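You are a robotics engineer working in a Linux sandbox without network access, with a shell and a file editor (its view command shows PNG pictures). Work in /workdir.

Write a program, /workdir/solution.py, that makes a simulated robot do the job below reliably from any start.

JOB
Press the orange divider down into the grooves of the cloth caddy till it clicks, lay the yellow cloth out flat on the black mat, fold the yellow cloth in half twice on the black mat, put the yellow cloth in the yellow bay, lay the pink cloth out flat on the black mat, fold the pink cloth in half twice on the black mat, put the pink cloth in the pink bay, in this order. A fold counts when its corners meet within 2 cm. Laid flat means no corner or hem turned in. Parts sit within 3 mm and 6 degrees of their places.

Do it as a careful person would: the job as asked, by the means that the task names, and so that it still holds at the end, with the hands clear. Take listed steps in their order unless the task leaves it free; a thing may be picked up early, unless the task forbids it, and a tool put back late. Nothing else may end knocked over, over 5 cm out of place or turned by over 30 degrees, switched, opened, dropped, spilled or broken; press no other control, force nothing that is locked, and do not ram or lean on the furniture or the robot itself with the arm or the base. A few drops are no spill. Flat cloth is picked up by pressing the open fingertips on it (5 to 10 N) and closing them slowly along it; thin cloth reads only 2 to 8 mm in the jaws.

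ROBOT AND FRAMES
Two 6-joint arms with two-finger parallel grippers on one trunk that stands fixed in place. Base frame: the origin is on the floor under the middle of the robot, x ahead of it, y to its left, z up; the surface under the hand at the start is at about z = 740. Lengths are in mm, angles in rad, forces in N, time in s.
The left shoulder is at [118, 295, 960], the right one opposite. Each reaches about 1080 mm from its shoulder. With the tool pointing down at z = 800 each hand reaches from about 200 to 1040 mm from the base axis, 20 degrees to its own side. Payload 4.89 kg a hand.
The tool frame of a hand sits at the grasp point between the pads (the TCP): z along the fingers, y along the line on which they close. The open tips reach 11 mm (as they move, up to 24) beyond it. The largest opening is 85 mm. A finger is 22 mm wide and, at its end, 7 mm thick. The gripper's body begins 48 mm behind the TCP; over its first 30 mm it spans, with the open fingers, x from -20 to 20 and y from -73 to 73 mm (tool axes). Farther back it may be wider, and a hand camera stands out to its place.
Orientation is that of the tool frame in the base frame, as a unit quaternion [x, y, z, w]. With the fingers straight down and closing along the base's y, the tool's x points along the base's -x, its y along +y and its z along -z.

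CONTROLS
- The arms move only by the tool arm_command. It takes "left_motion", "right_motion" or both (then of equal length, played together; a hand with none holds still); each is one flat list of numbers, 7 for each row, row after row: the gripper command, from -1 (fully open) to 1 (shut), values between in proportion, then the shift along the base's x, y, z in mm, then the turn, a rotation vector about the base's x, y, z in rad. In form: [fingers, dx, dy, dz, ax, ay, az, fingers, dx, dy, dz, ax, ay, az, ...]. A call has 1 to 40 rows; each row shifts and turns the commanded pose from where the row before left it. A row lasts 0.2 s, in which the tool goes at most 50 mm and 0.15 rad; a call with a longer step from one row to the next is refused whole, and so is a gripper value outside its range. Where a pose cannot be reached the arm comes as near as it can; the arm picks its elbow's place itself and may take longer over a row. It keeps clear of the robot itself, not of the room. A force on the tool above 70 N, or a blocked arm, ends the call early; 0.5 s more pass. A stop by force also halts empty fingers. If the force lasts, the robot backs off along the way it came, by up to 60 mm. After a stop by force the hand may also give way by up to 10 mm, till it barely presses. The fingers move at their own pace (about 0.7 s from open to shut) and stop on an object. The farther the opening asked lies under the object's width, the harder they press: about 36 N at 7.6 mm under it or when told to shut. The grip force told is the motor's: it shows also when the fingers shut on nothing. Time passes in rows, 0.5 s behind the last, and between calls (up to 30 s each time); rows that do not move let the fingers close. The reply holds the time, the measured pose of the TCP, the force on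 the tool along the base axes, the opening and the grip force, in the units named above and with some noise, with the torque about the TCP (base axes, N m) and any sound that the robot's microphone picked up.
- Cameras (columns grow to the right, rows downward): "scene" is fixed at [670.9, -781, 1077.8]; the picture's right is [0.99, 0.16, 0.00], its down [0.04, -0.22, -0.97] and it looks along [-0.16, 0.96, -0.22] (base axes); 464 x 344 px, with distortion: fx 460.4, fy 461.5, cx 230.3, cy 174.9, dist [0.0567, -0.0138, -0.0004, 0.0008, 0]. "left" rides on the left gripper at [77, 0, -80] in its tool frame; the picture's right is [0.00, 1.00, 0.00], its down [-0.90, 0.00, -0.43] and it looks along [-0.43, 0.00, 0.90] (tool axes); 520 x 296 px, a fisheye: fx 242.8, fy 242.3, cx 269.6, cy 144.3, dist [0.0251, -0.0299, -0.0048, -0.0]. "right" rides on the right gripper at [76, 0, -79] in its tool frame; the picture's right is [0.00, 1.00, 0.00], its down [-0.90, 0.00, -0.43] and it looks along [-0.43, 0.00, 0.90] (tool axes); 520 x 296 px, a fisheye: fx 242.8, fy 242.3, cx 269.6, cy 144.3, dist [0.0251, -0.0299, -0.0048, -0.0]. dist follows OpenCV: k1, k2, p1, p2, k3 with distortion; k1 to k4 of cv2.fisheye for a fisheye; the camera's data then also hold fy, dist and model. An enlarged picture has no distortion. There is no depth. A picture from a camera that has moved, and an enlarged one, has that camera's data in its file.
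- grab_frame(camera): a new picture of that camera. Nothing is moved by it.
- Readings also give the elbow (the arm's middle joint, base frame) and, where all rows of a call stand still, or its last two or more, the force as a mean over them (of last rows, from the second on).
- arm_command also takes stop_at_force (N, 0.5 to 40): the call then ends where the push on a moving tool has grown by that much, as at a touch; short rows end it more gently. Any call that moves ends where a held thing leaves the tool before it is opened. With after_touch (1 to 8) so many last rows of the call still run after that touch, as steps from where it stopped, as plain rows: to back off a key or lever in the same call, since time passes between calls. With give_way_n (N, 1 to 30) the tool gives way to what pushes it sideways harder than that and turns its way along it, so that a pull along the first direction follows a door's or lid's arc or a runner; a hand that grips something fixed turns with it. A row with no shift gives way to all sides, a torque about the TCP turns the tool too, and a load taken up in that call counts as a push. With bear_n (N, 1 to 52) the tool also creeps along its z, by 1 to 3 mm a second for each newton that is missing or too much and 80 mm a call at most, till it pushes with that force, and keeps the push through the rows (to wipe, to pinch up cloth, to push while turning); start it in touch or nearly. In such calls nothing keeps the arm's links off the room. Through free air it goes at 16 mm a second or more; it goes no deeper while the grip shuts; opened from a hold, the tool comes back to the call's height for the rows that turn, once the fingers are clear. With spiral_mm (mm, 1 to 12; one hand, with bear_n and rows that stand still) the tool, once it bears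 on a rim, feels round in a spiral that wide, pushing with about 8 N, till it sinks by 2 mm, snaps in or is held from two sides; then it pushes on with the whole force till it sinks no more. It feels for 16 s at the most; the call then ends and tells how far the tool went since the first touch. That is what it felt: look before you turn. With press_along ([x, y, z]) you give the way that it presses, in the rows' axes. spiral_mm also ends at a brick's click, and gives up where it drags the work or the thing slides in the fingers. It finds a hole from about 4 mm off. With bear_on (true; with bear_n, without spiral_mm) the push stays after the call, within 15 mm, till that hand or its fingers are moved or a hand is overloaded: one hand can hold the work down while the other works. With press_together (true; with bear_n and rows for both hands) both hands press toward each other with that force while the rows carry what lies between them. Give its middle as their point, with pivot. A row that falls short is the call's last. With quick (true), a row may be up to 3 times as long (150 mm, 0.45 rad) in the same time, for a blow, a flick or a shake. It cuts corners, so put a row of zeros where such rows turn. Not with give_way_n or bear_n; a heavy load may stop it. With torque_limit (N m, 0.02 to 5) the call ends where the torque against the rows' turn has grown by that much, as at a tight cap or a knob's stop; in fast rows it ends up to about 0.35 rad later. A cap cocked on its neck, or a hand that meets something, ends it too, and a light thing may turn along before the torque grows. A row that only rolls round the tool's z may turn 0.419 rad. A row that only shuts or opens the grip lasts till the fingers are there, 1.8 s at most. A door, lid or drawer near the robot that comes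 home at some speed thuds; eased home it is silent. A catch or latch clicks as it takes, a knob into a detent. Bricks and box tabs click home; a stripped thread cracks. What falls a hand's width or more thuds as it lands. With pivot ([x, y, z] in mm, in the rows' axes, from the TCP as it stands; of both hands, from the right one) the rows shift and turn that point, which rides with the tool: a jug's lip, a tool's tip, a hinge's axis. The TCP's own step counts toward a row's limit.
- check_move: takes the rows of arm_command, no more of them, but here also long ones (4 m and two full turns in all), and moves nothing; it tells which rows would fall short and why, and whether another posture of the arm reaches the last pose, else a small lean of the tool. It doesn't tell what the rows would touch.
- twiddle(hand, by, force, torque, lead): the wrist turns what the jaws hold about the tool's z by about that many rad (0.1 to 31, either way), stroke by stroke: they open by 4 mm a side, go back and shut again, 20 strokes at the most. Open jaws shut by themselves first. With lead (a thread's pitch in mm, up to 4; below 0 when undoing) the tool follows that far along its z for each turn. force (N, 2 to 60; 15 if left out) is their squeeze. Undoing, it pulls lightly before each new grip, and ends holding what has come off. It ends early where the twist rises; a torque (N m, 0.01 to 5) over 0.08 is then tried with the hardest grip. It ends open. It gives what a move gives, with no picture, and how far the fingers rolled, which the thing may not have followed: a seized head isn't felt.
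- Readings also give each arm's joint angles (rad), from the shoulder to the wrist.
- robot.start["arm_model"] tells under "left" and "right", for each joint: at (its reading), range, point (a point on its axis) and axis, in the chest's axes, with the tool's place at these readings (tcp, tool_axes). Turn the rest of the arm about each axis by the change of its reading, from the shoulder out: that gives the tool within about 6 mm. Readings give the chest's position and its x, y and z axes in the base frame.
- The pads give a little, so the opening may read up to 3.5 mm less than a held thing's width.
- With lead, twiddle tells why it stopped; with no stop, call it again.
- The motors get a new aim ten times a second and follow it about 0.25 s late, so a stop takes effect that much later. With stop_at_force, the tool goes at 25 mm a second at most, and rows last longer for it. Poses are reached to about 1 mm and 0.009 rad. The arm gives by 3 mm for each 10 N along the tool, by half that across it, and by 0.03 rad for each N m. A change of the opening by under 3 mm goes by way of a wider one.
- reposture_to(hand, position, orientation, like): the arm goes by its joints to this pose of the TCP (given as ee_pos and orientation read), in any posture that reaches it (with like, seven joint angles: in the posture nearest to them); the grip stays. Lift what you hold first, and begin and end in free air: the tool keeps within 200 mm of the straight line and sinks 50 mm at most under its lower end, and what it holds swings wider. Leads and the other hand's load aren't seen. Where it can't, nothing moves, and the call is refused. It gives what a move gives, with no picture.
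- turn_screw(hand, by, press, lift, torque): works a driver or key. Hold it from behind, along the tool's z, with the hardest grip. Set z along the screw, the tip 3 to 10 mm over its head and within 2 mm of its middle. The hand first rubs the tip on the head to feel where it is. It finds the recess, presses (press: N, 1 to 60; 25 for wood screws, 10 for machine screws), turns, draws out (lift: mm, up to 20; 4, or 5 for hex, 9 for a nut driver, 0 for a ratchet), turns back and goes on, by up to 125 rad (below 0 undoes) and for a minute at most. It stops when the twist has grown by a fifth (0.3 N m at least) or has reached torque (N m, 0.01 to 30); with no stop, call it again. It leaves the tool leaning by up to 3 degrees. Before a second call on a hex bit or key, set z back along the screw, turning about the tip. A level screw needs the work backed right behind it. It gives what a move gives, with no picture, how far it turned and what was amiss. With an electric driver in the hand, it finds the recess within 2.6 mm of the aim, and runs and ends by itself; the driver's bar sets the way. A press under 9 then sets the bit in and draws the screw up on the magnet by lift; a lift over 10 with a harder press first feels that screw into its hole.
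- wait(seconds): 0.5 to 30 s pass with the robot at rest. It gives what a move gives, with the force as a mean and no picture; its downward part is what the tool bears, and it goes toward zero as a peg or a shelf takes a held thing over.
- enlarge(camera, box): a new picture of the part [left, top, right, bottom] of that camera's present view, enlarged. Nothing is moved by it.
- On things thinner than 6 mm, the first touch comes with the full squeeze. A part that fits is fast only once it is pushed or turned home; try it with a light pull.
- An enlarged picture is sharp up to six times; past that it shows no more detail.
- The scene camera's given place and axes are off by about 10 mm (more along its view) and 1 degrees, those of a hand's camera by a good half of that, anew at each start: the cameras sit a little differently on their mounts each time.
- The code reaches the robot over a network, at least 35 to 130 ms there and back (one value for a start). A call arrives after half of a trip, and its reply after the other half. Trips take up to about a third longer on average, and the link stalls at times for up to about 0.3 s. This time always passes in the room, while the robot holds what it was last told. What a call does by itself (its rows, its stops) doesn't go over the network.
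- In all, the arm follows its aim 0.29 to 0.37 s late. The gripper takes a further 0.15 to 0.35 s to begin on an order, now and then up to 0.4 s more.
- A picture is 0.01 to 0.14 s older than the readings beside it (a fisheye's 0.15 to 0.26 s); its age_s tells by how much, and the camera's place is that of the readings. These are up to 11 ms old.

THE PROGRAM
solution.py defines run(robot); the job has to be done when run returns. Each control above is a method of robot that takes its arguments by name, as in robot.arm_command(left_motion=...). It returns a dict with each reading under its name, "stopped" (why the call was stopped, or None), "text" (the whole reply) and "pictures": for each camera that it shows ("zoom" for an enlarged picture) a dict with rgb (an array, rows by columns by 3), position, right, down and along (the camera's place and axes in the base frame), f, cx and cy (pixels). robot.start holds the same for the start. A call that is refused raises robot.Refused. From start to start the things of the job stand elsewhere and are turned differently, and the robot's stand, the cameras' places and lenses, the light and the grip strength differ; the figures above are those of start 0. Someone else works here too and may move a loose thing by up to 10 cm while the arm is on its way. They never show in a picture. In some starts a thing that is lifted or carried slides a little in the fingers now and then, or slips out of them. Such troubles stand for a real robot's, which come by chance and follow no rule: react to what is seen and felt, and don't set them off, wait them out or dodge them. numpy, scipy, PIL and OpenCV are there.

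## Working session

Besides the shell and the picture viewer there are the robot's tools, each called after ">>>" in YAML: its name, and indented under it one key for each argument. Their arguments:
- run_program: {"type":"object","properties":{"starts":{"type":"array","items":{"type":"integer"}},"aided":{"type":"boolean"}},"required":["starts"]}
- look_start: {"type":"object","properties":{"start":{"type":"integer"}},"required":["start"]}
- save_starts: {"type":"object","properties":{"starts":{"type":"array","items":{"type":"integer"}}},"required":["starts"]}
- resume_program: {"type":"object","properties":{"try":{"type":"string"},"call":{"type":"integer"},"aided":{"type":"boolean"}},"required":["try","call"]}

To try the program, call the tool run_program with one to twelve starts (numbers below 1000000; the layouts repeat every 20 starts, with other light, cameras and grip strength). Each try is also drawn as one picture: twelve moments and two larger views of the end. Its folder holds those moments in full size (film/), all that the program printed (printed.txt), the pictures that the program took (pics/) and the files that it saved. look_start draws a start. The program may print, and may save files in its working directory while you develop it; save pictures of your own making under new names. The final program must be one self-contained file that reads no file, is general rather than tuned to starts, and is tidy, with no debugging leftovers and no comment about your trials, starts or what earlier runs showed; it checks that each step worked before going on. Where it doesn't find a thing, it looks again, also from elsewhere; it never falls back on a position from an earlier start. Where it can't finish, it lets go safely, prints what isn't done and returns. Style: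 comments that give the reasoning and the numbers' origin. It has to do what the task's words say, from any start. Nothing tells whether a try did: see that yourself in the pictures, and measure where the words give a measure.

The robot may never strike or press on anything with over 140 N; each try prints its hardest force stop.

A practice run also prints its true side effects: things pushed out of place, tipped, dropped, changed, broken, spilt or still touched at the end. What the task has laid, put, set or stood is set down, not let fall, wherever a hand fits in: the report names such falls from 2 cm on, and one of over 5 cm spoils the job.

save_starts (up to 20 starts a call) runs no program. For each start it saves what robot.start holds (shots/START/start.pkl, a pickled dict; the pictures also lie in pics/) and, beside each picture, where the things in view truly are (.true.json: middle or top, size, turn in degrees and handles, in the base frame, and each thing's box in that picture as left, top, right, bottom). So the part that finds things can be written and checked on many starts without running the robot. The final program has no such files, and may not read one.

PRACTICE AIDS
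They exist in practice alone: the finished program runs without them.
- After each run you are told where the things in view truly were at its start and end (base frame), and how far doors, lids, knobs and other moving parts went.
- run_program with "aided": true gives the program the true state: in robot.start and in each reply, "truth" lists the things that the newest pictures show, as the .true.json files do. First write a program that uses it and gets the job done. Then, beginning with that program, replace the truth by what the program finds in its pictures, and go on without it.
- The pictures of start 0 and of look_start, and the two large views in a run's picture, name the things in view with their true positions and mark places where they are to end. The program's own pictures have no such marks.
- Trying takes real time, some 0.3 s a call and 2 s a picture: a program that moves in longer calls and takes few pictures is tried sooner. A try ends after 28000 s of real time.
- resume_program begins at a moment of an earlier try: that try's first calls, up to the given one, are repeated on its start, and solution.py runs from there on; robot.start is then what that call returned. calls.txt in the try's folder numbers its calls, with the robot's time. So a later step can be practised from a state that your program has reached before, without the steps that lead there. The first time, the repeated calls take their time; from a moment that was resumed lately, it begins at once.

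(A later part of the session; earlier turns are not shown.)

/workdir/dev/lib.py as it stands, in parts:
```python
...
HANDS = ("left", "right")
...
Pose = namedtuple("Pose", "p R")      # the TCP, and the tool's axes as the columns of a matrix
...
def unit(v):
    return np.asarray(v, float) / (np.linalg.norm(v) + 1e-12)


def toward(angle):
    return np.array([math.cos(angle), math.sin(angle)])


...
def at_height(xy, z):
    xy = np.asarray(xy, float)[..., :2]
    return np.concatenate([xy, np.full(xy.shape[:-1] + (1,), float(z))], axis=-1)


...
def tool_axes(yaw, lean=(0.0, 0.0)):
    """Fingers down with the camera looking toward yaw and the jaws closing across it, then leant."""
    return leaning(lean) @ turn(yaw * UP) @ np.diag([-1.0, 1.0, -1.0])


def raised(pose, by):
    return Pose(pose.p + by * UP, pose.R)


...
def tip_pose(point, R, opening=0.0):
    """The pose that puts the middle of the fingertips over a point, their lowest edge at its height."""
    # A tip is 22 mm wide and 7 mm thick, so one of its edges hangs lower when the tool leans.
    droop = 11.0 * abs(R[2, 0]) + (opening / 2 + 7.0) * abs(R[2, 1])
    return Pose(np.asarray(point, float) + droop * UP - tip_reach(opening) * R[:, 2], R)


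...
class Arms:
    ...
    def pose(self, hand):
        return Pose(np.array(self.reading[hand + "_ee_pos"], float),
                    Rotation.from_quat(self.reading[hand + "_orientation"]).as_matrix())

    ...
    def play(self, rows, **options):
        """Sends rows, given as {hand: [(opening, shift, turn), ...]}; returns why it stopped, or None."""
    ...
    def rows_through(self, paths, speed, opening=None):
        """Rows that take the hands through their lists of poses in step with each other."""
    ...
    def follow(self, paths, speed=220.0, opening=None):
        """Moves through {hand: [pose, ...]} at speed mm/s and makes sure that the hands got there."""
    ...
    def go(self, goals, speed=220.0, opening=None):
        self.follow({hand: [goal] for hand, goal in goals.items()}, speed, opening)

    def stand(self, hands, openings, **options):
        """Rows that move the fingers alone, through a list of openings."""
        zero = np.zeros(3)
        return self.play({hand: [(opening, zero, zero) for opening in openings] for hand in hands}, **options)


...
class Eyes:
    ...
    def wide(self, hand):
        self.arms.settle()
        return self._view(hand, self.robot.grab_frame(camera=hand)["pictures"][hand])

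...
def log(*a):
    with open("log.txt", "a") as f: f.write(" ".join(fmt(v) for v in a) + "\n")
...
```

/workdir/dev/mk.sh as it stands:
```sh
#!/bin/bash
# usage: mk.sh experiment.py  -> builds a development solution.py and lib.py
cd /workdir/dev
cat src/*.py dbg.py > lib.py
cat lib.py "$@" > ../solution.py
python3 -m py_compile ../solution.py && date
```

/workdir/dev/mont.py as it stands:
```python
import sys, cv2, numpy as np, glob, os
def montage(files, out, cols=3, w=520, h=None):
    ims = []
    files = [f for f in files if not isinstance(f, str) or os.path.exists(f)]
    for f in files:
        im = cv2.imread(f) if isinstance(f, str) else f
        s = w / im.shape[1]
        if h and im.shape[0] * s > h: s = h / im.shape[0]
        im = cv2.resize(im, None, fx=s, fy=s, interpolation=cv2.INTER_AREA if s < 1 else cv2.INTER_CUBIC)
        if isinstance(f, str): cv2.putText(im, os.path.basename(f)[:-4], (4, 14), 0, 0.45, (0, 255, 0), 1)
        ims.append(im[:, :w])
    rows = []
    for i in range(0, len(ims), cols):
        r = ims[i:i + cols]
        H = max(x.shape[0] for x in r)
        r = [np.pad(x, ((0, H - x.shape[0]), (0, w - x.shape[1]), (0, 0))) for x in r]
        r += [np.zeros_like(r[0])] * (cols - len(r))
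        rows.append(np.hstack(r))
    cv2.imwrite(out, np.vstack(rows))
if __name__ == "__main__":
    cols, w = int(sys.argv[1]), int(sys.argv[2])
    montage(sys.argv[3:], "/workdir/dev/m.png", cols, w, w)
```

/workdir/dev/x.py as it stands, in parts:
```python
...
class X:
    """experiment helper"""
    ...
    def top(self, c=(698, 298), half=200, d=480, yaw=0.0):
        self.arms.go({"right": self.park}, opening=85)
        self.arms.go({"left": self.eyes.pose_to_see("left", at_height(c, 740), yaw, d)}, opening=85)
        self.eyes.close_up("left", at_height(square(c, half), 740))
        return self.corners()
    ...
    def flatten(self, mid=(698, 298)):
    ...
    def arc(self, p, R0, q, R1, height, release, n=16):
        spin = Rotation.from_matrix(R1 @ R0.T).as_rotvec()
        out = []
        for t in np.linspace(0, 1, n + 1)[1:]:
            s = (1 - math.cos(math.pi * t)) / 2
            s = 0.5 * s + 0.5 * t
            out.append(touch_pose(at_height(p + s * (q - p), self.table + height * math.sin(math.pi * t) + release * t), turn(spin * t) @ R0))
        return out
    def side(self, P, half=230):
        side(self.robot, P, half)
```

View /workdir/dev/m.png

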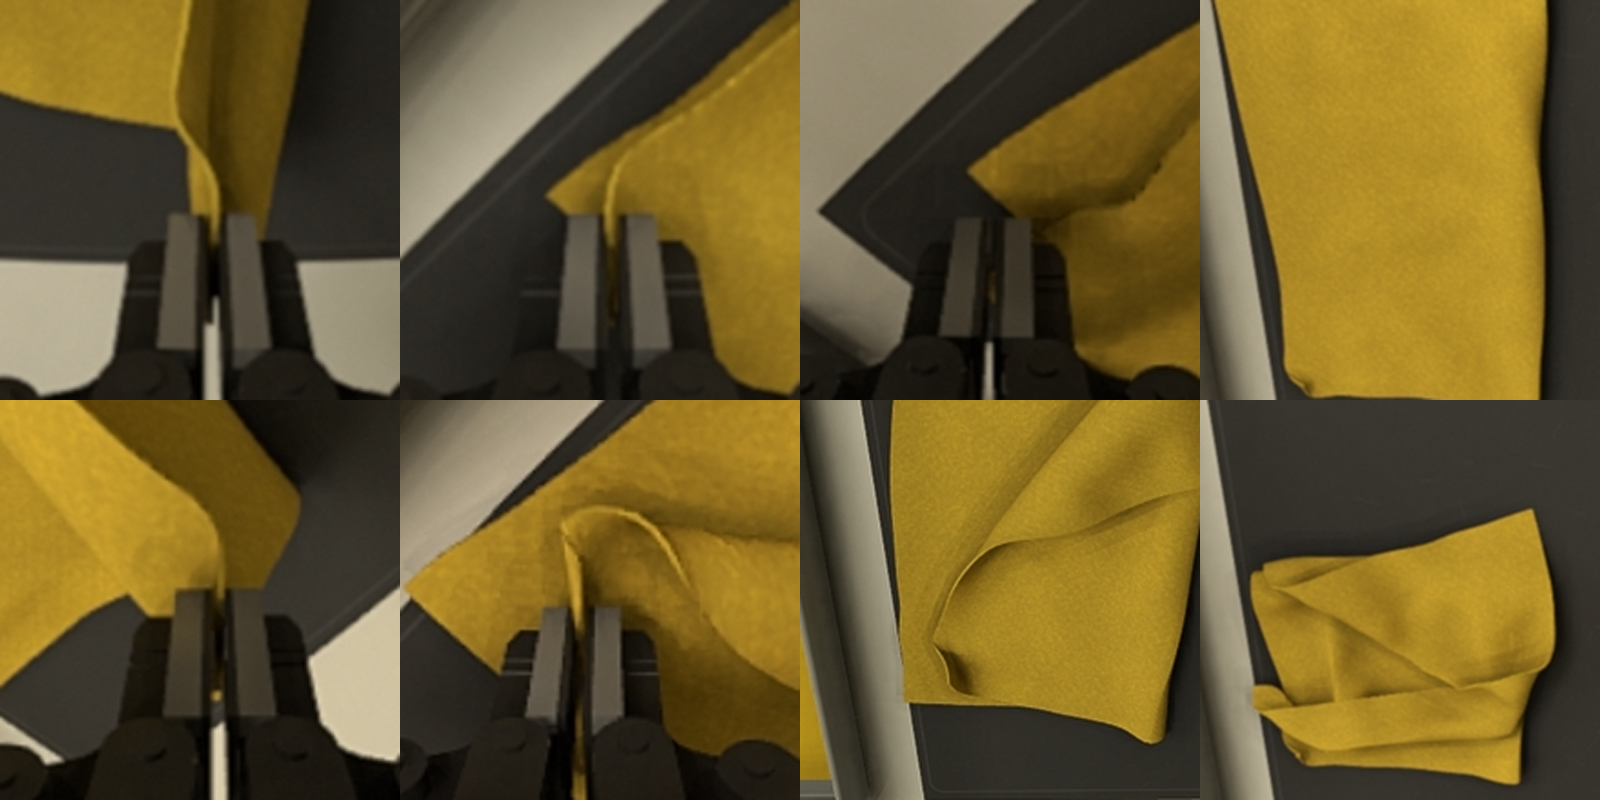

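```bash
cd /workdir/dev; cat > e7.py <<'EOF'

def run(robot):
    x = X(robot); a = x.arms
    a.go({"left": Pose(np.array([620, 420, 900.]), tool_axes(0)), "right": Pose(np.array([600, 0, 900.]), tool_axes(0))})
    def can(tag, L, R):
        kw = {}
        for h, g in (("left", L), ("right", R)):
            off = unit(L.p - R.p) * (80 if h == "left" else -80)
            rows = [0.3, *(g.p + off - a.aim[h].p), *Rotation.from_matrix(g.R @ a.aim[h].R.T).as_rotvec(), 0.3, *(-off), 0, 0, 0]
            kw[h + "_motion"] = [float(v) for v in rows]
        t = robot.check_move(**kw)["text"]
        log("CAN", tag, "ok" if "every row" in t else t[:230])
    d = math.radians
    for sp in (150, 130, 118, 105, 90):
        for yl, yr, lean in ((-90, 90, 0), (-90, 90, .12), (-45, 45, 0), (45, -45, 0), (-135, 135, 0)):
            can((sp, yl, yr, lean), tip_pose([570, 165 + sp, 740], tool_axes(d(yl), (0, -lean))), tip_pose([570, 165, 740], tool_axes(d(yr), (0, lean))))
    # really try
    for yl, yr in ((-90, 90), (-45, 45), (-135, 135)):
        for sp in (200, 150, 130, 118, 105, 95):
            try:
                a.go({"left": Pose(np.array([570, 165 + sp, 850.]), tool_axes(d(yl))), "right": Pose(np.array([570, 165, 850.]), tool_axes(d(yr)))}, speed=60, opening=30)
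            except Trouble as e:
                log("REAL", yl, sp, e); break
            log("REAL", yl, sp, "ok", a.pose("left").p, a.pose("right").p, a.reading["text"][:0])
        side(x.robot, [570, 220, 900], 250)
        a.go({"left": Pose(np.array([570, 400, 850.]), tool_axes(d(yl)))})
EOF
./mk.sh x.py e7.py
```

```text
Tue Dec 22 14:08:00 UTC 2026
```

>>> run_program:
  starts: [0]
  aided: true

```text
start 0: the program ran to its end; ended at 36 s after 53 calls; force stops 0; side effects: none; picture: runs/010_start0/film.png
truly, at the start (base frame, mm): handled divider middle [620.0, -181.0, 788.0], turned 3.0 degrees; yellow cloth middle [630.0, 671.0, 755.0], its own corners [[554.0, 775.0, 747.0], [554.0, 568.0, 744.0], [705.0, 582.0, 741.0], [712.0, 776.0, 741.0]], 36% lying open; black mat top [730.0, 330.0, 740.0], turned 90.0 degrees; yellow bay top [828.0, 0.0, 744.0], turned 90.0 degrees; pink cloth middle [831.0, 671.0, 754.0], its own corners [[723.0, 769.0, 743.0], [744.0, 578.0, 741.0], [887.0, 573.0, 741.0], [900.0, 764.0, 741.0]], 37% lying open; pink bay top [632.0, 0.0, 744.0], turned 90.0 degrees; cloth caddy middle [730.0, 0.0, 760.0], turned -90.0 degrees; divider stand middle [620.0, -181.0, 751.0], turned 3.0 degrees
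truly, at the end (base frame, mm): handled divider middle [620.0, -181.0, 788.0], turned 3.0 degrees; yellow cloth middle [630.0, 671.0, 755.0], its own corners [[554.0, 775.0, 747.0], [554.0, 568.0, 744.0], [705.0, 582.0, 741.0], [712.0, 776.0, 741.0]], 36% lying open; black mat top [730.0, 330.0, 740.0], turned 90.0 degrees; yellow bay top [828.0, 0.0, 744.0], turned 90.0 degrees; pink cloth middle [831.0, 671.0, 754.0], its own corners [[723.0, 769.0, 743.0], [744.0, 578.0, 741.0], [887.0, 573.0, 741.0], [900.0, 764.0, 741.0]], 37% lying open; pink bay top [632.0, 0.0, 744.0], turned 90.0 degrees; cloth caddy middle [730.0, 0.0, 760.0], turned -90.0 degrees; divider stand middle [620.0, -181.0, 751.0], turned 3.0 degrees
```

```bash
cd /workdir; grep -E "^(CAN|REAL)" runs/010_start0/log.txt | cut -c1-250
```

```text
CAN (150, -90, 90, 0) ok
CAN (150, -90, 90, 0.12) ok
CAN (150, -45, 45, 0) ok
CAN (150, 45, -45, 0) ok
CAN (150, -135, 135, 0) ok
CAN (130, -90, 90, 0) ok
CAN (130, -90, 90, 0.12) ok
CAN (130, -45, 45, 0) ok
CAN (130, 45, -45, 0) ok
CAN (130, -135, 135, 0) ok
CAN (118, -90, 90, 0) ok
CAN (118, -90, 90, 0.12) ok
CAN (118, -45, 45, 0) ok
CAN (118, 45, -45, 0) ok
CAN (118, -135, 135, 0) ok
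CAN (105, -90, 90, 0) ok
CAN (105, -90, 90, 0.12) ok
CAN (105, -45, 45, 0) ok
CAN (105, 45, -45, 0) ok
CAN (105, -135, 135, 0) ok
CAN (90, -90, 90, 0) ok
CAN (90, -90, 90, 0.12) ok
CAN (90, -45, 45, 0) ok
CAN (90, 45, -45, 0) ok
CAN (90, -135, 135, 0) ok
REAL -90 200 ok [570.8, 364.5, 851.5] [570.0, 164.7, 849.8] 
REAL -90 150 ok [570.1, 314.3, 851.5] [570.2, 164.7, 850.0] 
REAL -90 130 ok [569.9, 294.7, 850.9] [570.2, 164.7, 850.0] 
REAL -90 118 ok [571.2, 282.8, 850.6] [570.2, 164.8, 850.1] 
REAL -90 105 ok [571.4, 269.9, 851.0] [570.3, 164.6, 850.1] 
REAL -90 95 ok [572.3, 263.2, 850.7] [571.3, 162.0, 849.9] 
REAL -45 200 ok [571.2, 364.0, 849.1] [569.5, 165.5, 850.6] 
REAL -45 150 ok [570.7, 314.0, 849.3] [569.5, 165.5, 850.7] 
REAL -45 130 ok [571.0, 293.9, 849.5] [569.5, 165.4, 850.5] 
REAL -45 118 ok [571.1, 282.5, 849.5] [569.5, 165.5, 850.6] 
REAL -45 105 ok [572.0, 270.4, 848.9] [569.8, 163.9, 850.3] 
REAL -45 95 ok [572.0, 263.5, 849.4] [570.0, 161.0, 850.6] 
REAL -135 200 ok [569.1, 364.0, 848.5] [569.3, 166.8, 850.2] 
REAL -135 150 ok [569.1, 314.0, 848.3] [570.2, 164.5, 850.0] 
REAL -135 130 ok [568.3, 294.0, 848.7] [570.1, 164.5, 850.1] 
REAL -135 118 ok [569.0, 282.9, 848.4] [570.2, 164.5, 850.2] 
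REAL -135 105 ok [569.2, 270.8, 848.6] [570.4, 163.7, 849.9] 
REAL -135 95 ok [570.5, 263.4, 848.2] [571.5, 160.3, 850.1] 
```

```bash
cd /workdir/dev; cat >> x.py <<'EOF'
    def loose(self, paths, speed=130):
        try: self.arms.follow(paths, speed=speed)
        except Trouble as e:
            log("TROUBLE", e)
            try: self.arms.go({h: p[-1] for h, p in paths.items()}, speed=speed)
            except Trouble as e: log("TROUBLE", e)
    def pinch2(self, grips, depth, w, force=7, steps=3, z=0, slack=1.0):
        """grips: {hand: (edge point, inward, yaw)}; depth = the inner finger's way in from the edge point"""
        a = self.arms
        P = lambda d, zz: {h: [tip_pose(at_height(c + d * u, self.table + zz), tool_axes(yaw), w)] for h, (c, u, yaw) in grips.items()}
        if len(grips) == 2: a.follow({"left": P(depth - w / 2, 110)["left"]})
        a.follow(P(depth - w / 2, 80), opening=w)
        a.follow(P(depth - w / 2, 3 + z), speed=130)
        a.stand(list(grips), [w] * 5, bear_n=force)
        Z = np.zeros(3)
        rows = {h: [(w, at_height(u * slack * w / 4, 0), Z)] * 2 + [(w, Z, Z)] + [(o, Z, Z) for o in np.linspace(w, 0, steps + 1)[1:]] for h, (c, u, yaw) in grips.items()}
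        a.play(rows, bear_n=force)
    def fold(self, G, E, depth, w, release, over=0, height=100, z=0, wipe=True, steps=3, force=7):
        """E: {hand: (target point, inward, yaw, lean)}"""
        a = self.arms
        self.pinch2(G, depth, w, z=z, steps=steps, force=force, slack=1.0 if len(G) == 2 else 0.5)
        paths = {}
        for h, (c, u, yaw) in G.items():
            c1, u1, yaw1, lean = E[h]
            paths[h] = self.arc(a.aim[h].p[:2], tool_axes(yaw), c1 + depth * u1 + over * unit(c1 - c), tool_axes(yaw1, lean), height, release)
        self.loose({h: p[:8] for h, p in paths.items()})
        self.eyes.wide("left")
        self.loose({h: p[8:] for h, p in paths.items()})
        self.eyes.wide("left")
        a.stand(list(G), [16])
        if wipe: self.loose({h: [Pose(a.aim[h].p - at_height(E[h][1] * (depth + 18), 0), a.aim[h].R)] for h in G}, speed=80)
        a.go({h: raised(a.aim[h], 110) for h in G}, speed=150)
EOF
sed -i 's/out.append(touch_pose(/out.append(tip_pose(/' x.py
cat > e8.py <<'EOF'

def run(robot):
    x = X(robot); a = x.arms; k = x.k
    depth, w = [(31, 30), (38, 36), (24, 24), (30, 40)][k % 4]
    steps = [3, 2, 1][k // 4]
    log("VARIANT", depth, w, steps)
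    x.flatten()
    C = x.top()
    d = math.radians; U = lambda deg: toward(d(deg))
    G = {"right": (C[1], U(45), d(-45)), "left": (C[2], U(135), d(45))}
    E = {"right": (C[0], U(-45), d(45), 0.45 * U(59)), "left": (C[3], U(-135), d(-45), (0, 0))}
    x.fold(G, E, depth, w, 8, over=4, steps=steps)
    C = x.top()
    log("RESULT fold1", C[1] - C[0], C[2] - C[3])
    if k >= 4:
        P = {"right": C[0] + [20, -118], "left": C[3] + [-20, -118]}
        R = tool_axes(0)
        a.go({"left": tip_pose(at_height(P["left"], 850), R)})
        a.go({h: tip_pose(at_height(p, 810), R) for h, p in P.items()}, opening=0)
        a.go({h: tip_pose(at_height(p, 746), R) for h, p in P.items()}, speed=150)
        a.stand(HANDS, [0] * 4, bear_n=6)
        a.play(a.rows_through({h: [Pose(a.aim[h].p + [-8, -152, 0], R)] for h in HANDS}, 100), bear_n=6)
        a.go({h: raised(a.aim[h], 100) for h in HANDS})
    C = x.top()
    log("RESULT slid", C[1] - C[0], C[2] - C[3])
    N, F = C[0], C[3]
    s = np.array([0, -1.])
    if k < 4:
        off = [73, 60, 73, 60][k]
        G = {"left": (N + off * s, U(0), d(-90))}; E = {"left": (F + off * s, U(180), d(-90), (0, 0))}
    elif k < 8:
        G = {"left": (N - 8 * s, U(-45), d(-135)), "right": (N + 152 * s, U(45), d(135))}
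        E = {"left": (F - 8 * s, U(-135), d(-45), (0, 0)), "right": (F + 152 * s, U(135), d(45), 0.35 * U(50))}
        depth = 28
    else:
        G = {"left": (N + 13 * s, U(0), d(-90)), "right": (N + 133 * s, U(0), d(90))}
        E = {"left": (F + 13 * s, U(180), d(-90), (0, 0)), "right": (F + 133 * s, U(180), d(90), 0.35 * U(50))}
    x.fold(G, E, depth, w, 14, over=4, z=2, steps=steps)
    C = x.top()
    log("RESULT fold2", C - C[3])
    F = C[3]
    if k < 4: G = {"left": (F + [-146, -73], U(0), d(-90))}
    else: G = {"left": (F + [-146, -13], U(0), d(-90)), "right": (F + [-146, -133], U(0), d(90))}
    x.pinch2(G, 34, 40, z=6, slack=0, steps=steps)
    off = {h: np.array([0, g[0][1] - F[1] + 73]) for h, g in G.items()}
    def path(pts): return {h: [tip_pose(at_height(np.array(p[:2]) + off[h], p[2]), tool_axes(G[h][2])) for p in pts] for h in G}
    y = F[1] - 73
    x.loose(path([(F[0] - 110, y, 800), (F[0] - 50, y, 870), (F[0] - 30, y, 935)]))
    x.eyes.wide("left"); x.side([800, 220, 860])
    x.loose(path([(775, 0, 935), (755, 0, 880)]))
    x.loose(path([(765, 0, 855), (790, 0, 830), (830, 0, 800), (870, 0, 762)]), speed=70)
    x.eyes.wide("left")
    a.stand(list(G), [22])
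    a.go({h: raised(a.aim[h], 130) for h in G}, speed=120)
    C = x.top((828, 0), 120, 400)
    log("RESULT bay", C - C[3], C[3])
EOF
./mk.sh x.py e8.py
```

```text
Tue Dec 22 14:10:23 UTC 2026
```

>>> run_program:
  starts: [0,1,2,3,4,5,6,7,8,9,10,11]
  aided: true

```text
start 0: the program crashed; ended at 98 s after 58 calls; force stops 0; side effects: none; picture: runs/011_start0/film.png
truly, at the start (base frame, mm): handled divider middle [620.0, -181.0, 788.0], turned 3.0 degrees; yellow cloth middle [630.0, 671.0, 755.0], its own corners [[554.0, 775.0, 747.0], [554.0, 568.0, 744.0], [705.0, 582.0, 741.0], [712.0, 776.0, 741.0]], 36% lying open; black mat top [730.0, 330.0, 740.0], turned 90.0 degrees; yellow bay top [828.0, 0.0, 744.0], turned 90.0 degrees; pink cloth middle [831.0, 671.0, 754.0], its own corners [[723.0, 769.0, 743.0], [744.0, 578.0, 741.0], [887.0, 573.0, 741.0], [900.0, 764.0, 741.0]], 37% lying open; pink bay top [632.0, 0.0, 744.0], turned 90.0 degrees; cloth caddy middle [730.0, 0.0, 760.0], turned -90.0 degrees; divider stand middle [620.0, -181.0, 751.0], turned 3.0 degrees
truly, at the end (base frame, mm): handled divider middle [620.0, -181.0, 788.0], turned 3.0 degrees; yellow cloth middle [680.0, 373.0, 745.0], its own corners [[564.0, 510.0, 746.0], [565.0, 444.0, 760.0], [772.0, 296.0, 760.0], [849.0, 414.0, 741.0]], 55% lying open; black mat top [730.0, 330.0, 740.0], turned 90.0 degrees; yellow bay top [828.0, 0.0, 744.0], turned 90.0 degrees; pink cloth middle [832.0, 667.0, 754.0], its own corners [[723.0, 771.0, 743.0], [759.0, 548.0, 741.0], [888.0, 573.0, 741.0], [900.0, 764.0, 741.0]], 39% lying open; pink bay top [632.0, 0.0, 744.0], turned 90.0 degrees
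Traceback (most recent call last):
  File "solution.py", line 724, in run
    C = x.top()
  File "solution.py", line 631, in top
    self.arms.go({"right": self.park}, opening=85)
    ~~~~~~~~~~~~^^^^^^^^^^^^^^^^^^^^^^^^^^^^^^^^^^
  File "solution.py", line 205, in go
    self.follow({hand: [goal] for hand, goal in goals.items()}, speed, opening)
    ~~~~~~~~~~~^^^^^^^^^^^^^^^^^^^^^^^^^^^^^^^^^^^^^^^^^^^^^^^^^^^^^^^^^^^^^^^^
  File "solution.py", line 202, in follow
    raise Trouble(f"the {hand} hand fell short of its goal")
<run_path>.Trouble: the right hand fell short of its goal

start 1: the program crashed; ended at 90 s after 58 calls; force stops 0; side effects: none; picture: runs/011_start1/film.png
truly, at the start (base frame, mm): handled divider middle [673.0, -190.0, 788.0], turned 20.0 degrees; yellow cloth middle [630.0, 671.0, 755.0], its own corners [[554.0, 775.0, 747.0], [554.0, 568.0, 744.0], [705.0, 582.0, 741.0], [712.0, 776.0, 741.0]], 36% lying open; black mat top [730.0, 330.0, 740.0], turned 90.0 degrees; yellow bay top [828.0, 0.0, 744.0], turned 90.0 degrees; pink cloth middle [831.0, 671.0, 754.0], its own corners [[723.0, 769.0, 743.0], [744.0, 578.0, 741.0], [887.0, 573.0, 741.0], [900.0, 764.0, 741.0]], 37% lying open; pink bay top [632.0, 0.0, 744.0], turned 90.0 degrees; cloth caddy middle [730.0, 0.0, 760.0], turned -90.0 degrees; divider stand middle [673.0, -190.0, 751.0], turned 20.0 degrees; silicone spacer middle [380.0, -305.0, 749.0], turned -90.0 degrees
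truly, at the end (base frame, mm): handled divider middle [673.0, -190.0, 788.0], turned 20.0 degrees; yellow cloth middle [664.0, 388.0, 746.0], its own corners [[539.0, 502.0, 745.0], [539.0, 476.0, 765.0], [708.0, 272.0, 741.0], [833.0, 438.0, 741.0]], 52% lying open; black mat top [730.0, 330.0, 740.0], turned 90.0 degrees; yellow bay top [828.0, 0.0, 744.0], turned 90.0 degrees; pink cloth middle [832.0, 667.0, 754.0], its own corners [[723.0, 771.0, 743.0], [760.0, 548.0, 741.0], [888.0, 573.0, 741.0], [900.0, 764.0, 741.0]], 39% lying open; pink bay top [632.0, 0.0, 744.0], turned 90.0 degrees
Traceback (most recent call last):
  File "solution.py", line 724, in run
    C = x.top()
  File "solution.py", line 631, in top
    self.arms.go({"right": self.park}, opening=85)
    ~~~~~~~~~~~~^^^^^^^^^^^^^^^^^^^^^^^^^^^^^^^^^^
  File "solution.py", line 205, in go
    self.follow({hand: [goal] for hand, goal in goals.items()}, speed, opening)
    ~~~~~~~~~~~^^^^^^^^^^^^^^^^^^^^^^^^^^^^^^^^^^^^^^^^^^^^^^^^^^^^^^^^^^^^^^^^
  File "solution.py", line 202, in follow
    raise Trouble(f"the {hand} hand fell short of its goal")
<run_path>.Trouble: the right hand fell short of its goal

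start 2: the program crashed; ended at 99 s after 64 calls; force stops 0; side effects: none; picture: runs/011_start2/film.png
truly, at the start (base frame, mm): handled divider middle [620.0, -191.0, 788.0], turned 12.0 degrees; yellow cloth middle [630.0, 671.0, 755.0], its own corners [[554.0, 775.0, 747.0], [554.0, 568.0, 744.0], [705.0, 582.0, 741.0], [712.0, 776.0, 741.0]], 36% lying open; black mat top [730.0, 330.0, 740.0], turned 90.0 degrees; yellow bay top [828.0, 0.0, 744.0], turned 90.0 degrees; pink cloth middle [831.0, 671.0, 754.0], its own corners [[723.0, 769.0, 743.0], [744.0, 578.0, 741.0], [887.0, 573.0, 741.0], [900.0, 764.0, 741.0]], 37% lying open; pink bay top [632.0, 0.0, 744.0], turned 90.0 degrees; cloth caddy middle [730.0, 0.0, 760.0], turned -90.0 degrees; divider stand middle [620.0, -191.0, 751.0], turned 12.0 degrees; silicone spacer middle [380.0, -305.0, 749.0], turned -90.0 degrees
truly, at the end (base frame, mm): handled divider middle [620.0, -191.0, 788.0], turned 12.0 degrees; yellow cloth middle [687.0, 366.0, 745.0], its own corners [[563.0, 499.0, 745.0], [569.0, 441.0, 751.0], [774.0, 278.0, 749.0], [852.0, 420.0, 741.0]], 56% lying open; black mat top [730.0, 330.0, 740.0], turned 90.0 degrees; yellow bay top [828.0, 0.0, 744.0], turned 90.0 degrees; pink cloth middle [832.0, 666.0, 754.0], its own corners [[723.0, 774.0, 743.0], [765.0, 541.0, 741.0], [890.0, 573.0, 741.0], [900.0, 764.0, 741.0]], 40% lying open; pink bay top [632.0, 0.0, 744.0], turned 90.0 degrees
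Traceback (most recent call last):
  File "solution.py", line 724, in run
    C = x.top()
  File "solution.py", line 631, in top
    self.arms.go({"right": self.park}, opening=85)
    ~~~~~~~~~~~~^^^^^^^^^^^^^^^^^^^^^^^^^^^^^^^^^^
  File "solution.py", line 205, in go
    self.follow({hand: [goal] for hand, goal in goals.items()}, speed, opening)
    ~~~~~~~~~~~^^^^^^^^^^^^^^^^^^^^^^^^^^^^^^^^^^^^^^^^^^^^^^^^^^^^^^^^^^^^^^^^
  File "solution.py", line 202, in follow
    raise Trouble(f"the {hand} hand fell short of its goal")
<run_path>.Trouble: the right hand fell short of its goal

start 3: the program crashed; ended at 111 s after 64 calls; force stops 0; side effects: none; picture: runs/011_start3/film.png
truly, at the start (base frame, mm): handled divider middle [780.0, -194.0, 788.0], turned 11.0 degrees; yellow cloth middle [630.0, 671.0, 755.0], its own corners [[554.0, 775.0, 747.0], [553.0, 568.0, 744.0], [705.0, 582.0, 741.0], [712.0, 776.0, 741.0]], 36% lying open; black mat top [730.0, 330.0, 740.0], turned 90.0 degrees; yellow bay top [828.0, 0.0, 744.0], turned 90.0 degrees; pink cloth middle [831.0, 671.0, 754.0], its own corners [[723.0, 769.0, 743.0], [744.0, 579.0, 741.0], [886.0, 574.0, 741.0], [900.0, 764.0, 741.0]], 37% lying open; pink bay top [632.0, 0.0, 744.0], turned 90.0 degrees; cloth caddy middle [730.0, 0.0, 760.0], turned -90.0 degrees; divider stand middle [780.0, -194.0, 751.0], turned 11.0 degrees
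truly, at the end (base frame, mm): handled divider middle [780.0, -194.0, 788.0], turned 11.0 degrees; yellow cloth middle [707.0, 378.0, 743.0], its own corners [[550.0, 448.0, 744.0], [570.0, 443.0, 752.0], [849.0, 449.0, 743.0], [847.0, 448.0, 741.0]], 52% lying open; black mat top [730.0, 330.0, 740.0], turned 90.0 degrees; yellow bay top [828.0, 0.0, 744.0], turned 90.0 degrees; pink cloth middle [832.0, 667.0, 754.0], its own corners [[722.0, 771.0, 743.0], [760.0, 547.0, 741.0], [888.0, 573.0, 741.0], [900.0, 764.0, 741.0]], 40% lying open; pink bay top [632.0, 0.0, 744.0], turned 90.0 degrees
Traceback (most recent call last):
  File "solution.py", line 724, in run
    C = x.top()
  File "solution.py", line 631, in top
    self.arms.go({"right": self.park}, opening=85)
    ~~~~~~~~~~~~^^^^^^^^^^^^^^^^^^^^^^^^^^^^^^^^^^
  File "solution.py", line 205, in go
    self.follow({hand: [goal] for hand, goal in goals.items()}, speed, opening)
    ~~~~~~~~~~~^^^^^^^^^^^^^^^^^^^^^^^^^^^^^^^^^^^^^^^^^^^^^^^^^^^^^^^^^^^^^^^^
  File "solution.py", line 202, in follow
    raise Trouble(f"the {hand} hand fell short of its goal")
<run_path>.Trouble: the right hand fell short of its goal

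start 4: the program crashed; ended at 95 s after 65 calls; force stops 0; side effects: none; picture: runs/011_start4/film.png
truly, at the start (base frame, mm): handled divider middle [726.0, -195.0, 788.0], turned -13.0 degrees; yellow cloth middle [630.0, 671.0, 755.0], its own corners [[554.0, 775.0, 747.0], [554.0, 568.0, 744.0], [705.0, 582.0, 741.0], [712.0, 776.0, 741.0]], 36% lying open; black mat top [730.0, 330.0, 740.0], turned 90.0 degrees; yellow bay top [828.0, 0.0, 744.0], turned 90.0 degrees; pink cloth middle [831.0, 671.0, 754.0], its own corners [[723.0, 769.0, 743.0], [744.0, 578.0, 741.0], [887.0, 573.0, 741.0], [900.0, 764.0, 741.0]], 37% lying open; pink bay top [632.0, 0.0, 744.0], turned 90.0 degrees; cloth caddy middle [730.0, 0.0, 760.0], turned -90.0 degrees
truly, at the end (base frame, mm): handled divider middle [726.0, -195.0, 788.0], turned -13.0 degrees; yellow cloth middle [679.0, 372.0, 747.0], its own corners [[550.0, 498.0, 745.0], [566.0, 434.0, 760.0], [797.0, 385.0, 744.0], [845.0, 428.0, 741.0]], 55% lying open; black mat top [730.0, 330.0, 740.0], turned 90.0 degrees; yellow bay top [828.0, 0.0, 744.0], turned 90.0 degrees; pink cloth middle [832.0, 666.0, 754.0], its own corners [[722.0, 771.0, 743.0], [762.0, 543.0, 741.0], [889.0, 573.0, 741.0], [900.0, 764.0, 741.0]], 40% lying open; pink bay top [632.0, 0.0, 744.0], turned 90.0 degrees
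Traceback (most recent call last):
  File "solution.py", line 724, in run
    C = x.top()
  File "solution.py", line 631, in top
    self.arms.go({"right": self.park}, opening=85)
    ~~~~~~~~~~~~^^^^^^^^^^^^^^^^^^^^^^^^^^^^^^^^^^
  File "solution.py", line 205, in go
    self.follow({hand: [goal] for hand, goal in goals.items()}, speed, opening)
    ~~~~~~~~~~~^^^^^^^^^^^^^^^^^^^^^^^^^^^^^^^^^^^^^^^^^^^^^^^^^^^^^^^^^^^^^^^^
  File "solution.py", line 202, in follow
    raise Trouble(f"the {hand} hand fell short of its goal")
<run_path>.Trouble: the right hand fell short of its goal

start 5: the program crashed; ended at 90 s after 59 calls; force stops 0; side effects: none; picture: runs/011_start5/film.png
truly, at the start (base frame, mm): handled divider middle [632.0, -184.0, 788.0], turned 22.0 degrees; yellow cloth middle [630.0, 671.0, 755.0], its own corners [[554.0, 775.0, 747.0], [554.0, 568.0, 744.0], [705.0, 582.0, 741.0], [712.0, 776.0, 741.0]], 36% lying open; black mat top [730.0, 330.0, 740.0], turned 90.0 degrees; yellow bay top [828.0, 0.0, 744.0], turned 90.0 degrees; pink cloth middle [831.0, 671.0, 754.0], its own corners [[723.0, 769.0, 743.0], [744.0, 578.0, 741.0], [887.0, 573.0, 741.0], [900.0, 764.0, 741.0]], 37% lying open; pink bay top [632.0, 0.0, 744.0], turned 90.0 degrees; cloth caddy middle [730.0, 0.0, 760.0], turned -90.0 degrees; divider stand middle [632.0, -184.0, 751.0], turned 22.0 degrees; silicone spacer middle [380.0, -305.0, 749.0], turned -90.0 degrees
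truly, at the end (base frame, mm): handled divider middle [632.0, -184.0, 788.0], turned 22.0 degrees; yellow cloth middle [680.0, 389.0, 743.0], its own corners [[533.0, 477.0, 745.0], [557.0, 449.0, 754.0], [830.0, 448.0, 747.0], [834.0, 441.0, 741.0]], 53% lying open; black mat top [730.0, 330.0, 740.0], turned 90.0 degrees; yellow bay top [828.0, 0.0, 744.0], turned 90.0 degrees; pink cloth middle [832.0, 666.0, 754.0], its own corners [[722.0, 771.0, 742.0], [762.0, 543.0, 741.0], [889.0, 573.0, 741.0], [900.0, 764.0, 741.0]], 40% lying open; pink bay top [632.0, 0.0, 744.0], turned 90.0 degrees
Traceback (most recent call last):
  File "solution.py", line 724, in run
    C = x.top()
  File "solution.py", line 631, in top
    self.arms.go({"right": self.park}, opening=85)
    ~~~~~~~~~~~~^^^^^^^^^^^^^^^^^^^^^^^^^^^^^^^^^^
  File "solution.py", line 205, in go
    self.follow({hand: [goal] for hand, goal in goals.items()}, speed, opening)
    ~~~~~~~~~~~^^^^^^^^^^^^^^^^^^^^^^^^^^^^^^^^^^^^^^^^^^^^^^^^^^^^^^^^^^^^^^^^
  File "solution.py", line 202, in follow
    raise Trouble(f"the {hand} hand fell short of its goal")
<run_path>.Trouble: the right hand fell short of its goal

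start 6: the program crashed; ended at 93 s after 59 calls; force stops 0; side effects: none; picture: runs/011_start6/film.png
truly, at the start (base frame, mm): handled divider middle [607.0, -171.0, 788.0], turned -6.0 degrees; yellow cloth middle [630.0, 671.0, 755.0], its own corners [[554.0, 775.0, 747.0], [554.0, 568.0, 744.0], [705.0, 582.0, 741.0], [712.0, 776.0, 741.0]], 36% lying open; black mat top [730.0, 330.0, 740.0], turned 90.0 degrees; yellow bay top [828.0, 0.0, 744.0], turned 90.0 degrees; pink cloth middle [831.0, 671.0, 754.0], its own corners [[723.0, 769.0, 743.0], [744.0, 578.0, 741.0], [887.0, 573.0, 741.0], [900.0, 764.0, 741.0]], 37% lying open; pink bay top [632.0, 0.0, 744.0], turned 90.0 degrees; divider stand middle [607.0, -171.0, 751.0], turned -6.0 degrees; cloth caddy middle [730.0, 0.0, 760.0], turned -90.0 degrees; silicone spacer middle [380.0, -305.0, 749.0], turned -90.0 degrees
truly, at the end (base frame, mm): handled divider middle [607.0, -171.0, 788.0], turned -6.0 degrees; yellow cloth middle [672.0, 360.0, 746.0], its own corners [[564.0, 508.0, 745.0], [560.0, 451.0, 764.0], [676.0, 209.0, 746.0], [852.0, 418.0, 741.0]], 66% lying open; black mat top [730.0, 330.0, 740.0], turned 90.0 degrees; yellow bay top [828.0, 0.0, 744.0], turned 90.0 degrees; pink cloth middle [832.0, 666.0, 754.0], its own corners [[723.0, 773.0, 743.0], [762.0, 542.0, 741.0], [890.0, 573.0, 741.0], [900.0, 764.0, 741.0]], 41% lying open; pink bay top [632.0, 0.0, 744.0], turned 90.0 degrees
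Traceback (most recent call last):
  File "solution.py", line 724, in run
    C = x.top()
  File "solution.py", line 631, in top
    self.arms.go({"right": self.park}, opening=85)
    ~~~~~~~~~~~~^^^^^^^^^^^^^^^^^^^^^^^^^^^^^^^^^^
  File "solution.py", line 205, in go
    self.follow({hand: [goal] for hand, goal in goals.items()}, speed, opening)
    ~~~~~~~~~~~^^^^^^^^^^^^^^^^^^^^^^^^^^^^^^^^^^^^^^^^^^^^^^^^^^^^^^^^^^^^^^^^
  File "solution.py", line 202, in follow
    raise Trouble(f"the {hand} hand fell short of its goal")
<run_path>.Trouble: the right hand fell short of its goal

start 7: the program crashed; ended at 94 s after 58 calls; force stops 0; side effects: none; picture: runs/011_start7/film.png
truly, at the start (base frame, mm): handled divider middle [612.0, -170.0, 788.0], turned 1.0 degrees; yellow cloth middle [630.0, 671.0, 755.0], its own corners [[554.0, 775.0, 747.0], [554.0, 568.0, 744.0], [705.0, 582.0, 741.0], [712.0, 776.0, 741.0]], 36% lying open; black mat top [730.0, 330.0, 740.0], turned 90.0 degrees; yellow bay top [828.0, 0.0, 744.0], turned 90.0 degrees; pink cloth middle [831.0, 671.0, 754.0], its own corners [[723.0, 769.0, 743.0], [744.0, 578.0, 741.0], [887.0, 573.0, 741.0], [900.0, 764.0, 741.0]], 37% lying open; pink bay top [632.0, 0.0, 744.0], turned 90.0 degrees; cloth caddy middle [730.0, 0.0, 760.0], turned -90.0 degrees; divider stand middle [612.0, -170.0, 751.0], turned 1.0 degrees
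truly, at the end (base frame, mm): handled divider middle [612.0, -170.0, 788.0], turned 1.0 degrees; yellow cloth middle [658.0, 388.0, 746.0], its own corners [[555.0, 533.0, 745.0], [544.0, 482.0, 764.0], [681.0, 258.0, 743.0], [836.0, 424.0, 741.0]], 59% lying open; black mat top [730.0, 330.0, 740.0], turned 90.0 degrees; yellow bay top [828.0, 0.0, 744.0], turned 90.0 degrees; pink cloth middle [832.0, 666.0, 754.0], its own corners [[722.0, 771.0, 742.0], [762.0, 543.0, 741.0], [889.0, 573.0, 741.0], [900.0, 764.0, 741.0]], 40% lying open; pink bay top [632.0, 0.0, 744.0], turned 90.0 degrees
Traceback (most recent call last):
  File "solution.py", line 724, in run
    C = x.top()
  File "solution.py", line 631, in top
    self.arms.go({"right": self.park}, opening=85)
    ~~~~~~~~~~~~^^^^^^^^^^^^^^^^^^^^^^^^^^^^^^^^^^
  File "solution.py", line 205, in go
    self.follow({hand: [goal] for hand, goal in goals.items()}, speed, opening)
    ~~~~~~~~~~~^^^^^^^^^^^^^^^^^^^^^^^^^^^^^^^^^^^^^^^^^^^^^^^^^^^^^^^^^^^^^^^^
  File "solution.py", line 202, in follow
    raise Trouble(f"the {hand} hand fell short of its goal")
<run_path>.Trouble: the right hand fell short of its goal

start 8: the program crashed; ended at 84 s after 58 calls; force stops 0; side effects: none; picture: runs/011_start8/film.png
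truly, at the start (base frame, mm): handled divider middle [648.0, -204.0, 788.0], turned -6.0 degrees; yellow cloth middle [630.0, 671.0, 755.0], its own corners [[554.0, 775.0, 747.0], [554.0, 568.0, 744.0], [705.0, 582.0, 741.0], [712.0, 776.0, 741.0]], 36% lying open; black mat top [730.0, 330.0, 740.0], turned 90.0 degrees; yellow bay top [828.0, 0.0, 744.0], turned 90.0 degrees; pink cloth middle [831.0, 671.0, 754.0], its own corners [[723.0, 769.0, 743.0], [744.0, 578.0, 741.0], [887.0, 573.0, 741.0], [900.0, 764.0, 741.0]], 37% lying open; pink bay top [632.0, 0.0, 744.0], turned 90.0 degrees; cloth caddy middle [730.0, 0.0, 760.0], turned -90.0 degrees; divider stand middle [648.0, -204.0, 751.0], turned -6.0 degrees
truly, at the end (base frame, mm): handled divider middle [648.0, -204.0, 788.0], turned -6.0 degrees; yellow cloth middle [702.0, 382.0, 743.0], its own corners [[552.0, 458.0, 744.0], [566.0, 450.0, 761.0], [847.0, 452.0, 749.0], [852.0, 433.0, 741.0]], 53% lying open; black mat top [730.0, 330.0, 740.0], turned 90.0 degrees; yellow bay top [828.0, 0.0, 744.0], turned 90.0 degrees; pink cloth middle [832.0, 666.0, 754.0], its own corners [[722.0, 771.0, 742.0], [761.0, 545.0, 741.0], [889.0, 573.0, 741.0], [900.0, 764.0, 741.0]], 40% lying open; pink bay top [632.0, 0.0, 744.0], turned 90.0 degrees
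Traceback (most recent call last):
  File "solution.py", line 724, in run
    C = x.top()
  File "solution.py", line 631, in top
    self.arms.go({"right": self.park}, opening=85)
    ~~~~~~~~~~~~^^^^^^^^^^^^^^^^^^^^^^^^^^^^^^^^^^
  File "solution.py", line 205, in go
    self.follow({hand: [goal] for hand, goal in goals.items()}, speed, opening)
    ~~~~~~~~~~~^^^^^^^^^^^^^^^^^^^^^^^^^^^^^^^^^^^^^^^^^^^^^^^^^^^^^^^^^^^^^^^^
  File "solution.py", line 202, in follow
    raise Trouble(f"the {hand} hand fell short of its goal")
<run_path>.Trouble: the right hand fell short of its goal

start 9: the program crashed; ended at 97 s after 64 calls; force stops 0; side effects: none; picture: runs/011_start9/film.png
truly, at the start (base frame, mm): handled divider middle [644.0, -168.0, 788.0], turned -18.0 degrees; yellow cloth middle [630.0, 671.0, 755.0], its own corners [[554.0, 775.0, 747.0], [554.0, 568.0, 744.0], [705.0, 582.0, 741.0], [712.0, 776.0, 741.0]], 36% lying open; black mat top [730.0, 330.0, 740.0], turned 90.0 degrees; yellow bay top [828.0, 0.0, 744.0], turned 90.0 degrees; pink cloth middle [831.0, 671.0, 754.0], its own corners [[723.0, 769.0, 743.0], [744.0, 578.0, 741.0], [887.0, 573.0, 741.0], [900.0, 764.0, 741.0]], 37% lying open; pink bay top [632.0, 0.0, 744.0], turned 90.0 degrees; cloth caddy middle [730.0, 0.0, 760.0], turned -90.0 degrees; divider stand middle [644.0, -168.0, 751.0], turned -18.0 degrees
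truly, at the end (base frame, mm): handled divider middle [644.0, -168.0, 788.0], turned -18.0 degrees; yellow cloth middle [704.0, 379.0, 743.0], its own corners [[549.0, 454.0, 744.0], [563.0, 445.0, 754.0], [848.0, 449.0, 750.0], [850.0, 445.0, 741.0]], 53% lying open; black mat top [730.0, 330.0, 740.0], turned 90.0 degrees; yellow bay top [828.0, 0.0, 744.0], turned 90.0 degrees; pink cloth middle [832.0, 666.0, 754.0], its own corners [[722.0, 771.0, 743.0], [760.0, 545.0, 741.0], [889.0, 573.0, 741.0], [900.0, 764.0, 741.0]], 40% lying open; pink bay top [632.0, 0.0, 744.0], turned 90.0 degrees
Traceback (most recent call last):
  File "solution.py", line 724, in run
    C = x.top()
  File "solution.py", line 631, in top
    self.arms.go({"right": self.park}, opening=85)
    ~~~~~~~~~~~~^^^^^^^^^^^^^^^^^^^^^^^^^^^^^^^^^^
  File "solution.py", line 205, in go
    self.follow({hand: [goal] for hand, goal in goals.items()}, speed, opening)
    ~~~~~~~~~~~^^^^^^^^^^^^^^^^^^^^^^^^^^^^^^^^^^^^^^^^^^^^^^^^^^^^^^^^^^^^^^^^
  File "solution.py", line 202, in follow
    raise Trouble(f"the {hand} hand fell short of its goal")
<run_path>.Trouble: the right hand fell short of its goal

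start 10: the program crashed; ended at 92 s after 64 calls; force stops 0; side effects: none; picture: runs/011_start10/film.png
truly, at the start (base frame, mm): handled divider middle [707.0, -206.0, 788.0], turned -4.0 degrees; yellow cloth middle [630.0, 671.0, 755.0], its own corners [[554.0, 775.0, 747.0], [554.0, 568.0, 744.0], [705.0, 582.0, 741.0], [712.0, 776.0, 741.0]], 36% lying open; black mat top [730.0, 330.0, 740.0], turned 90.0 degrees; yellow bay top [828.0, 0.0, 744.0], turned 90.0 degrees; pink cloth middle [831.0, 671.0, 754.0], its own corners [[723.0, 769.0, 743.0], [744.0, 578.0, 741.0], [887.0, 573.0, 741.0], [900.0, 764.0, 741.0]], 37% lying open; pink bay top [632.0, 0.0, 744.0], turned 90.0 degrees; cloth caddy middle [730.0, 0.0, 760.0], turned -90.0 degrees; divider stand middle [707.0, -206.0, 751.0], turned -4.0 degrees; silicone spacer middle [380.0, -305.0, 749.0], turned -90.0 degrees; carriage plate middle [540.0, -370.0, 762.0], turned -90.0 degrees; silicone spacer middle [392.0, -355.0, 749.0], turned -90.0 degrees
truly, at the end (base frame, mm): handled divider middle [707.0, -206.0, 788.0], turned -4.0 degrees; yellow cloth middle [682.0, 364.0, 747.0], its own corners [[562.0, 503.0, 746.0], [562.0, 437.0, 753.0], [795.0, 347.0, 747.0], [850.0, 416.0, 741.0]], 57% lying open; black mat top [730.0, 330.0, 740.0], turned 90.0 degrees; yellow bay top [828.0, 0.0, 744.0], turned 90.0 degrees; pink cloth middle [832.0, 665.0, 754.0], its own corners [[721.0, 769.0, 741.0], [764.0, 540.0, 741.0], [891.0, 573.0, 741.0], [900.0, 764.0, 741.0]], 40% lying open; pink bay top [632.0, 0.0, 744.0], turned 90.0 degrees
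Traceback (most recent call last):
  File "solution.py", line 724, in run
    C = x.top()
  File "solution.py", line 631, in top
    self.arms.go({"right": self.park}, opening=85)
    ~~~~~~~~~~~~^^^^^^^^^^^^^^^^^^^^^^^^^^^^^^^^^^
  File "solution.py", line 205, in go
    self.follow({hand: [goal] for hand, goal in goals.items()}, speed, opening)
    ~~~~~~~~~~~^^^^^^^^^^^^^^^^^^^^^^^^^^^^^^^^^^^^^^^^^^^^^^^^^^^^^^^^^^^^^^^^
  File "solution.py", line 202, in follow
    raise Trouble(f"the {hand} hand fell short of its goal")
<run_path>.Trouble: the right hand fell short of its goal

start 11: the program crashed; ended at 80 s after 52 calls; force stops 0; side effects: none; picture: runs/011_start11/film.png
truly, at the start (base frame, mm): handled divider middle [750.0, -177.0, 788.0], turned -26.0 degrees; yellow cloth middle [630.0, 671.0, 755.0], its own corners [[554.0, 775.0, 747.0], [554.0, 568.0, 744.0], [705.0, 582.0, 741.0], [712.0, 776.0, 741.0]], 36% lying open; black mat top [730.0, 330.0, 740.0], turned 90.0 degrees; yellow bay top [828.0, 0.0, 744.0], turned 90.0 degrees; pink cloth middle [831.0, 671.0, 754.0], its own corners [[723.0, 769.0, 743.0], [744.0, 578.0, 741.0], [887.0, 573.0, 741.0], [900.0, 764.0, 741.0]], 37% lying open; pink bay top [632.0, 0.0, 744.0], turned 90.0 degrees; cloth caddy middle [730.0, 0.0, 760.0], turned -90.0 degrees; divider stand middle [750.0, -177.0, 751.0], turned -26.0 degrees
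truly, at the end (base frame, mm): handled divider middle [750.0, -177.0, 788.0], turned -26.0 degrees; yellow cloth middle [727.0, 395.0, 743.0], its own corners [[566.0, 449.0, 743.0], [589.0, 463.0, 750.0], [858.0, 478.0, 741.0], [861.0, 466.0, 741.0]], 54% lying open; black mat top [730.0, 330.0, 740.0], turned 90.0 degrees; yellow bay top [828.0, 0.0, 744.0], turned 90.0 degrees; pink cloth middle [832.0, 667.0, 754.0], its own corners [[723.0, 772.0, 743.0], [760.0, 548.0, 741.0], [888.0, 573.0, 741.0], [900.0, 764.0, 741.0]], 39% lying open; pink bay top [632.0, 0.0, 744.0], turned 90.0 degrees
Traceback (most recent call last):
  File "solution.py", line 724, in run
    C = x.top()
  File "solution.py", line 631, in top
    self.arms.go({"right": self.park}, opening=85)
    ~~~~~~~~~~~~^^^^^^^^^^^^^^^^^^^^^^^^^^^^^^^^^^
  File "solution.py", line 205, in go
    self.follow({hand: [goal] for hand, goal in goals.items()}, speed, opening)
    ~~~~~~~~~~~^^^^^^^^^^^^^^^^^^^^^^^^^^^^^^^^^^^^^^^^^^^^^^^^^^^^^^^^^^^^^^^^
  File "solution.py", line 202, in follow
    raise Trouble(f"the {hand} hand fell short of its goal")
<run_path>.Trouble: the right hand fell short of its goal
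```

```bash
cd /workdir; for k in 0 1 2 3 4 5 6 7 8 9 10 11; do echo "== $k" $(grep -E "^(VARIANT|RESULT|TROUBLE)" runs/011_start$k/log.txt | sed 's/\.0//g; s/RESULT//; s/; the commanded.*//' | cut -c1-90); done; python3 dev/mont.py 8 230 $(for k in 0 1 2 3 4 5 6 7 8 9 10 11; do for n in 006 007 010 014; do ls runs/011_start$k/v/$n*.png 2>/dev/null || echo runs/011_start$k/v/001_l.png; done; done)
```

```text
== 0 VARIANT 31 30 3
== 1 VARIANT 38 36 3
== 2 VARIANT 24 24 3
== 3 VARIANT 30 40 3
== 4 VARIANT 31 30 2 TROUBLE stopped in row 1 (left hand): the held thing left the tool
== 5 VARIANT 38 36 2 TROUBLE stopped in row 8 (left hand): the held thing left the tool
== 6 VARIANT 24 24 2 TROUBLE stopped in row 4 (left hand): the held thing left the tool
== 7 VARIANT 30 40 2
== 8 VARIANT 31 30 1
== 9 VARIANT 38 36 1
== 10 VARIANT 24 24 1
== 11 VARIANT 30 40 1
```

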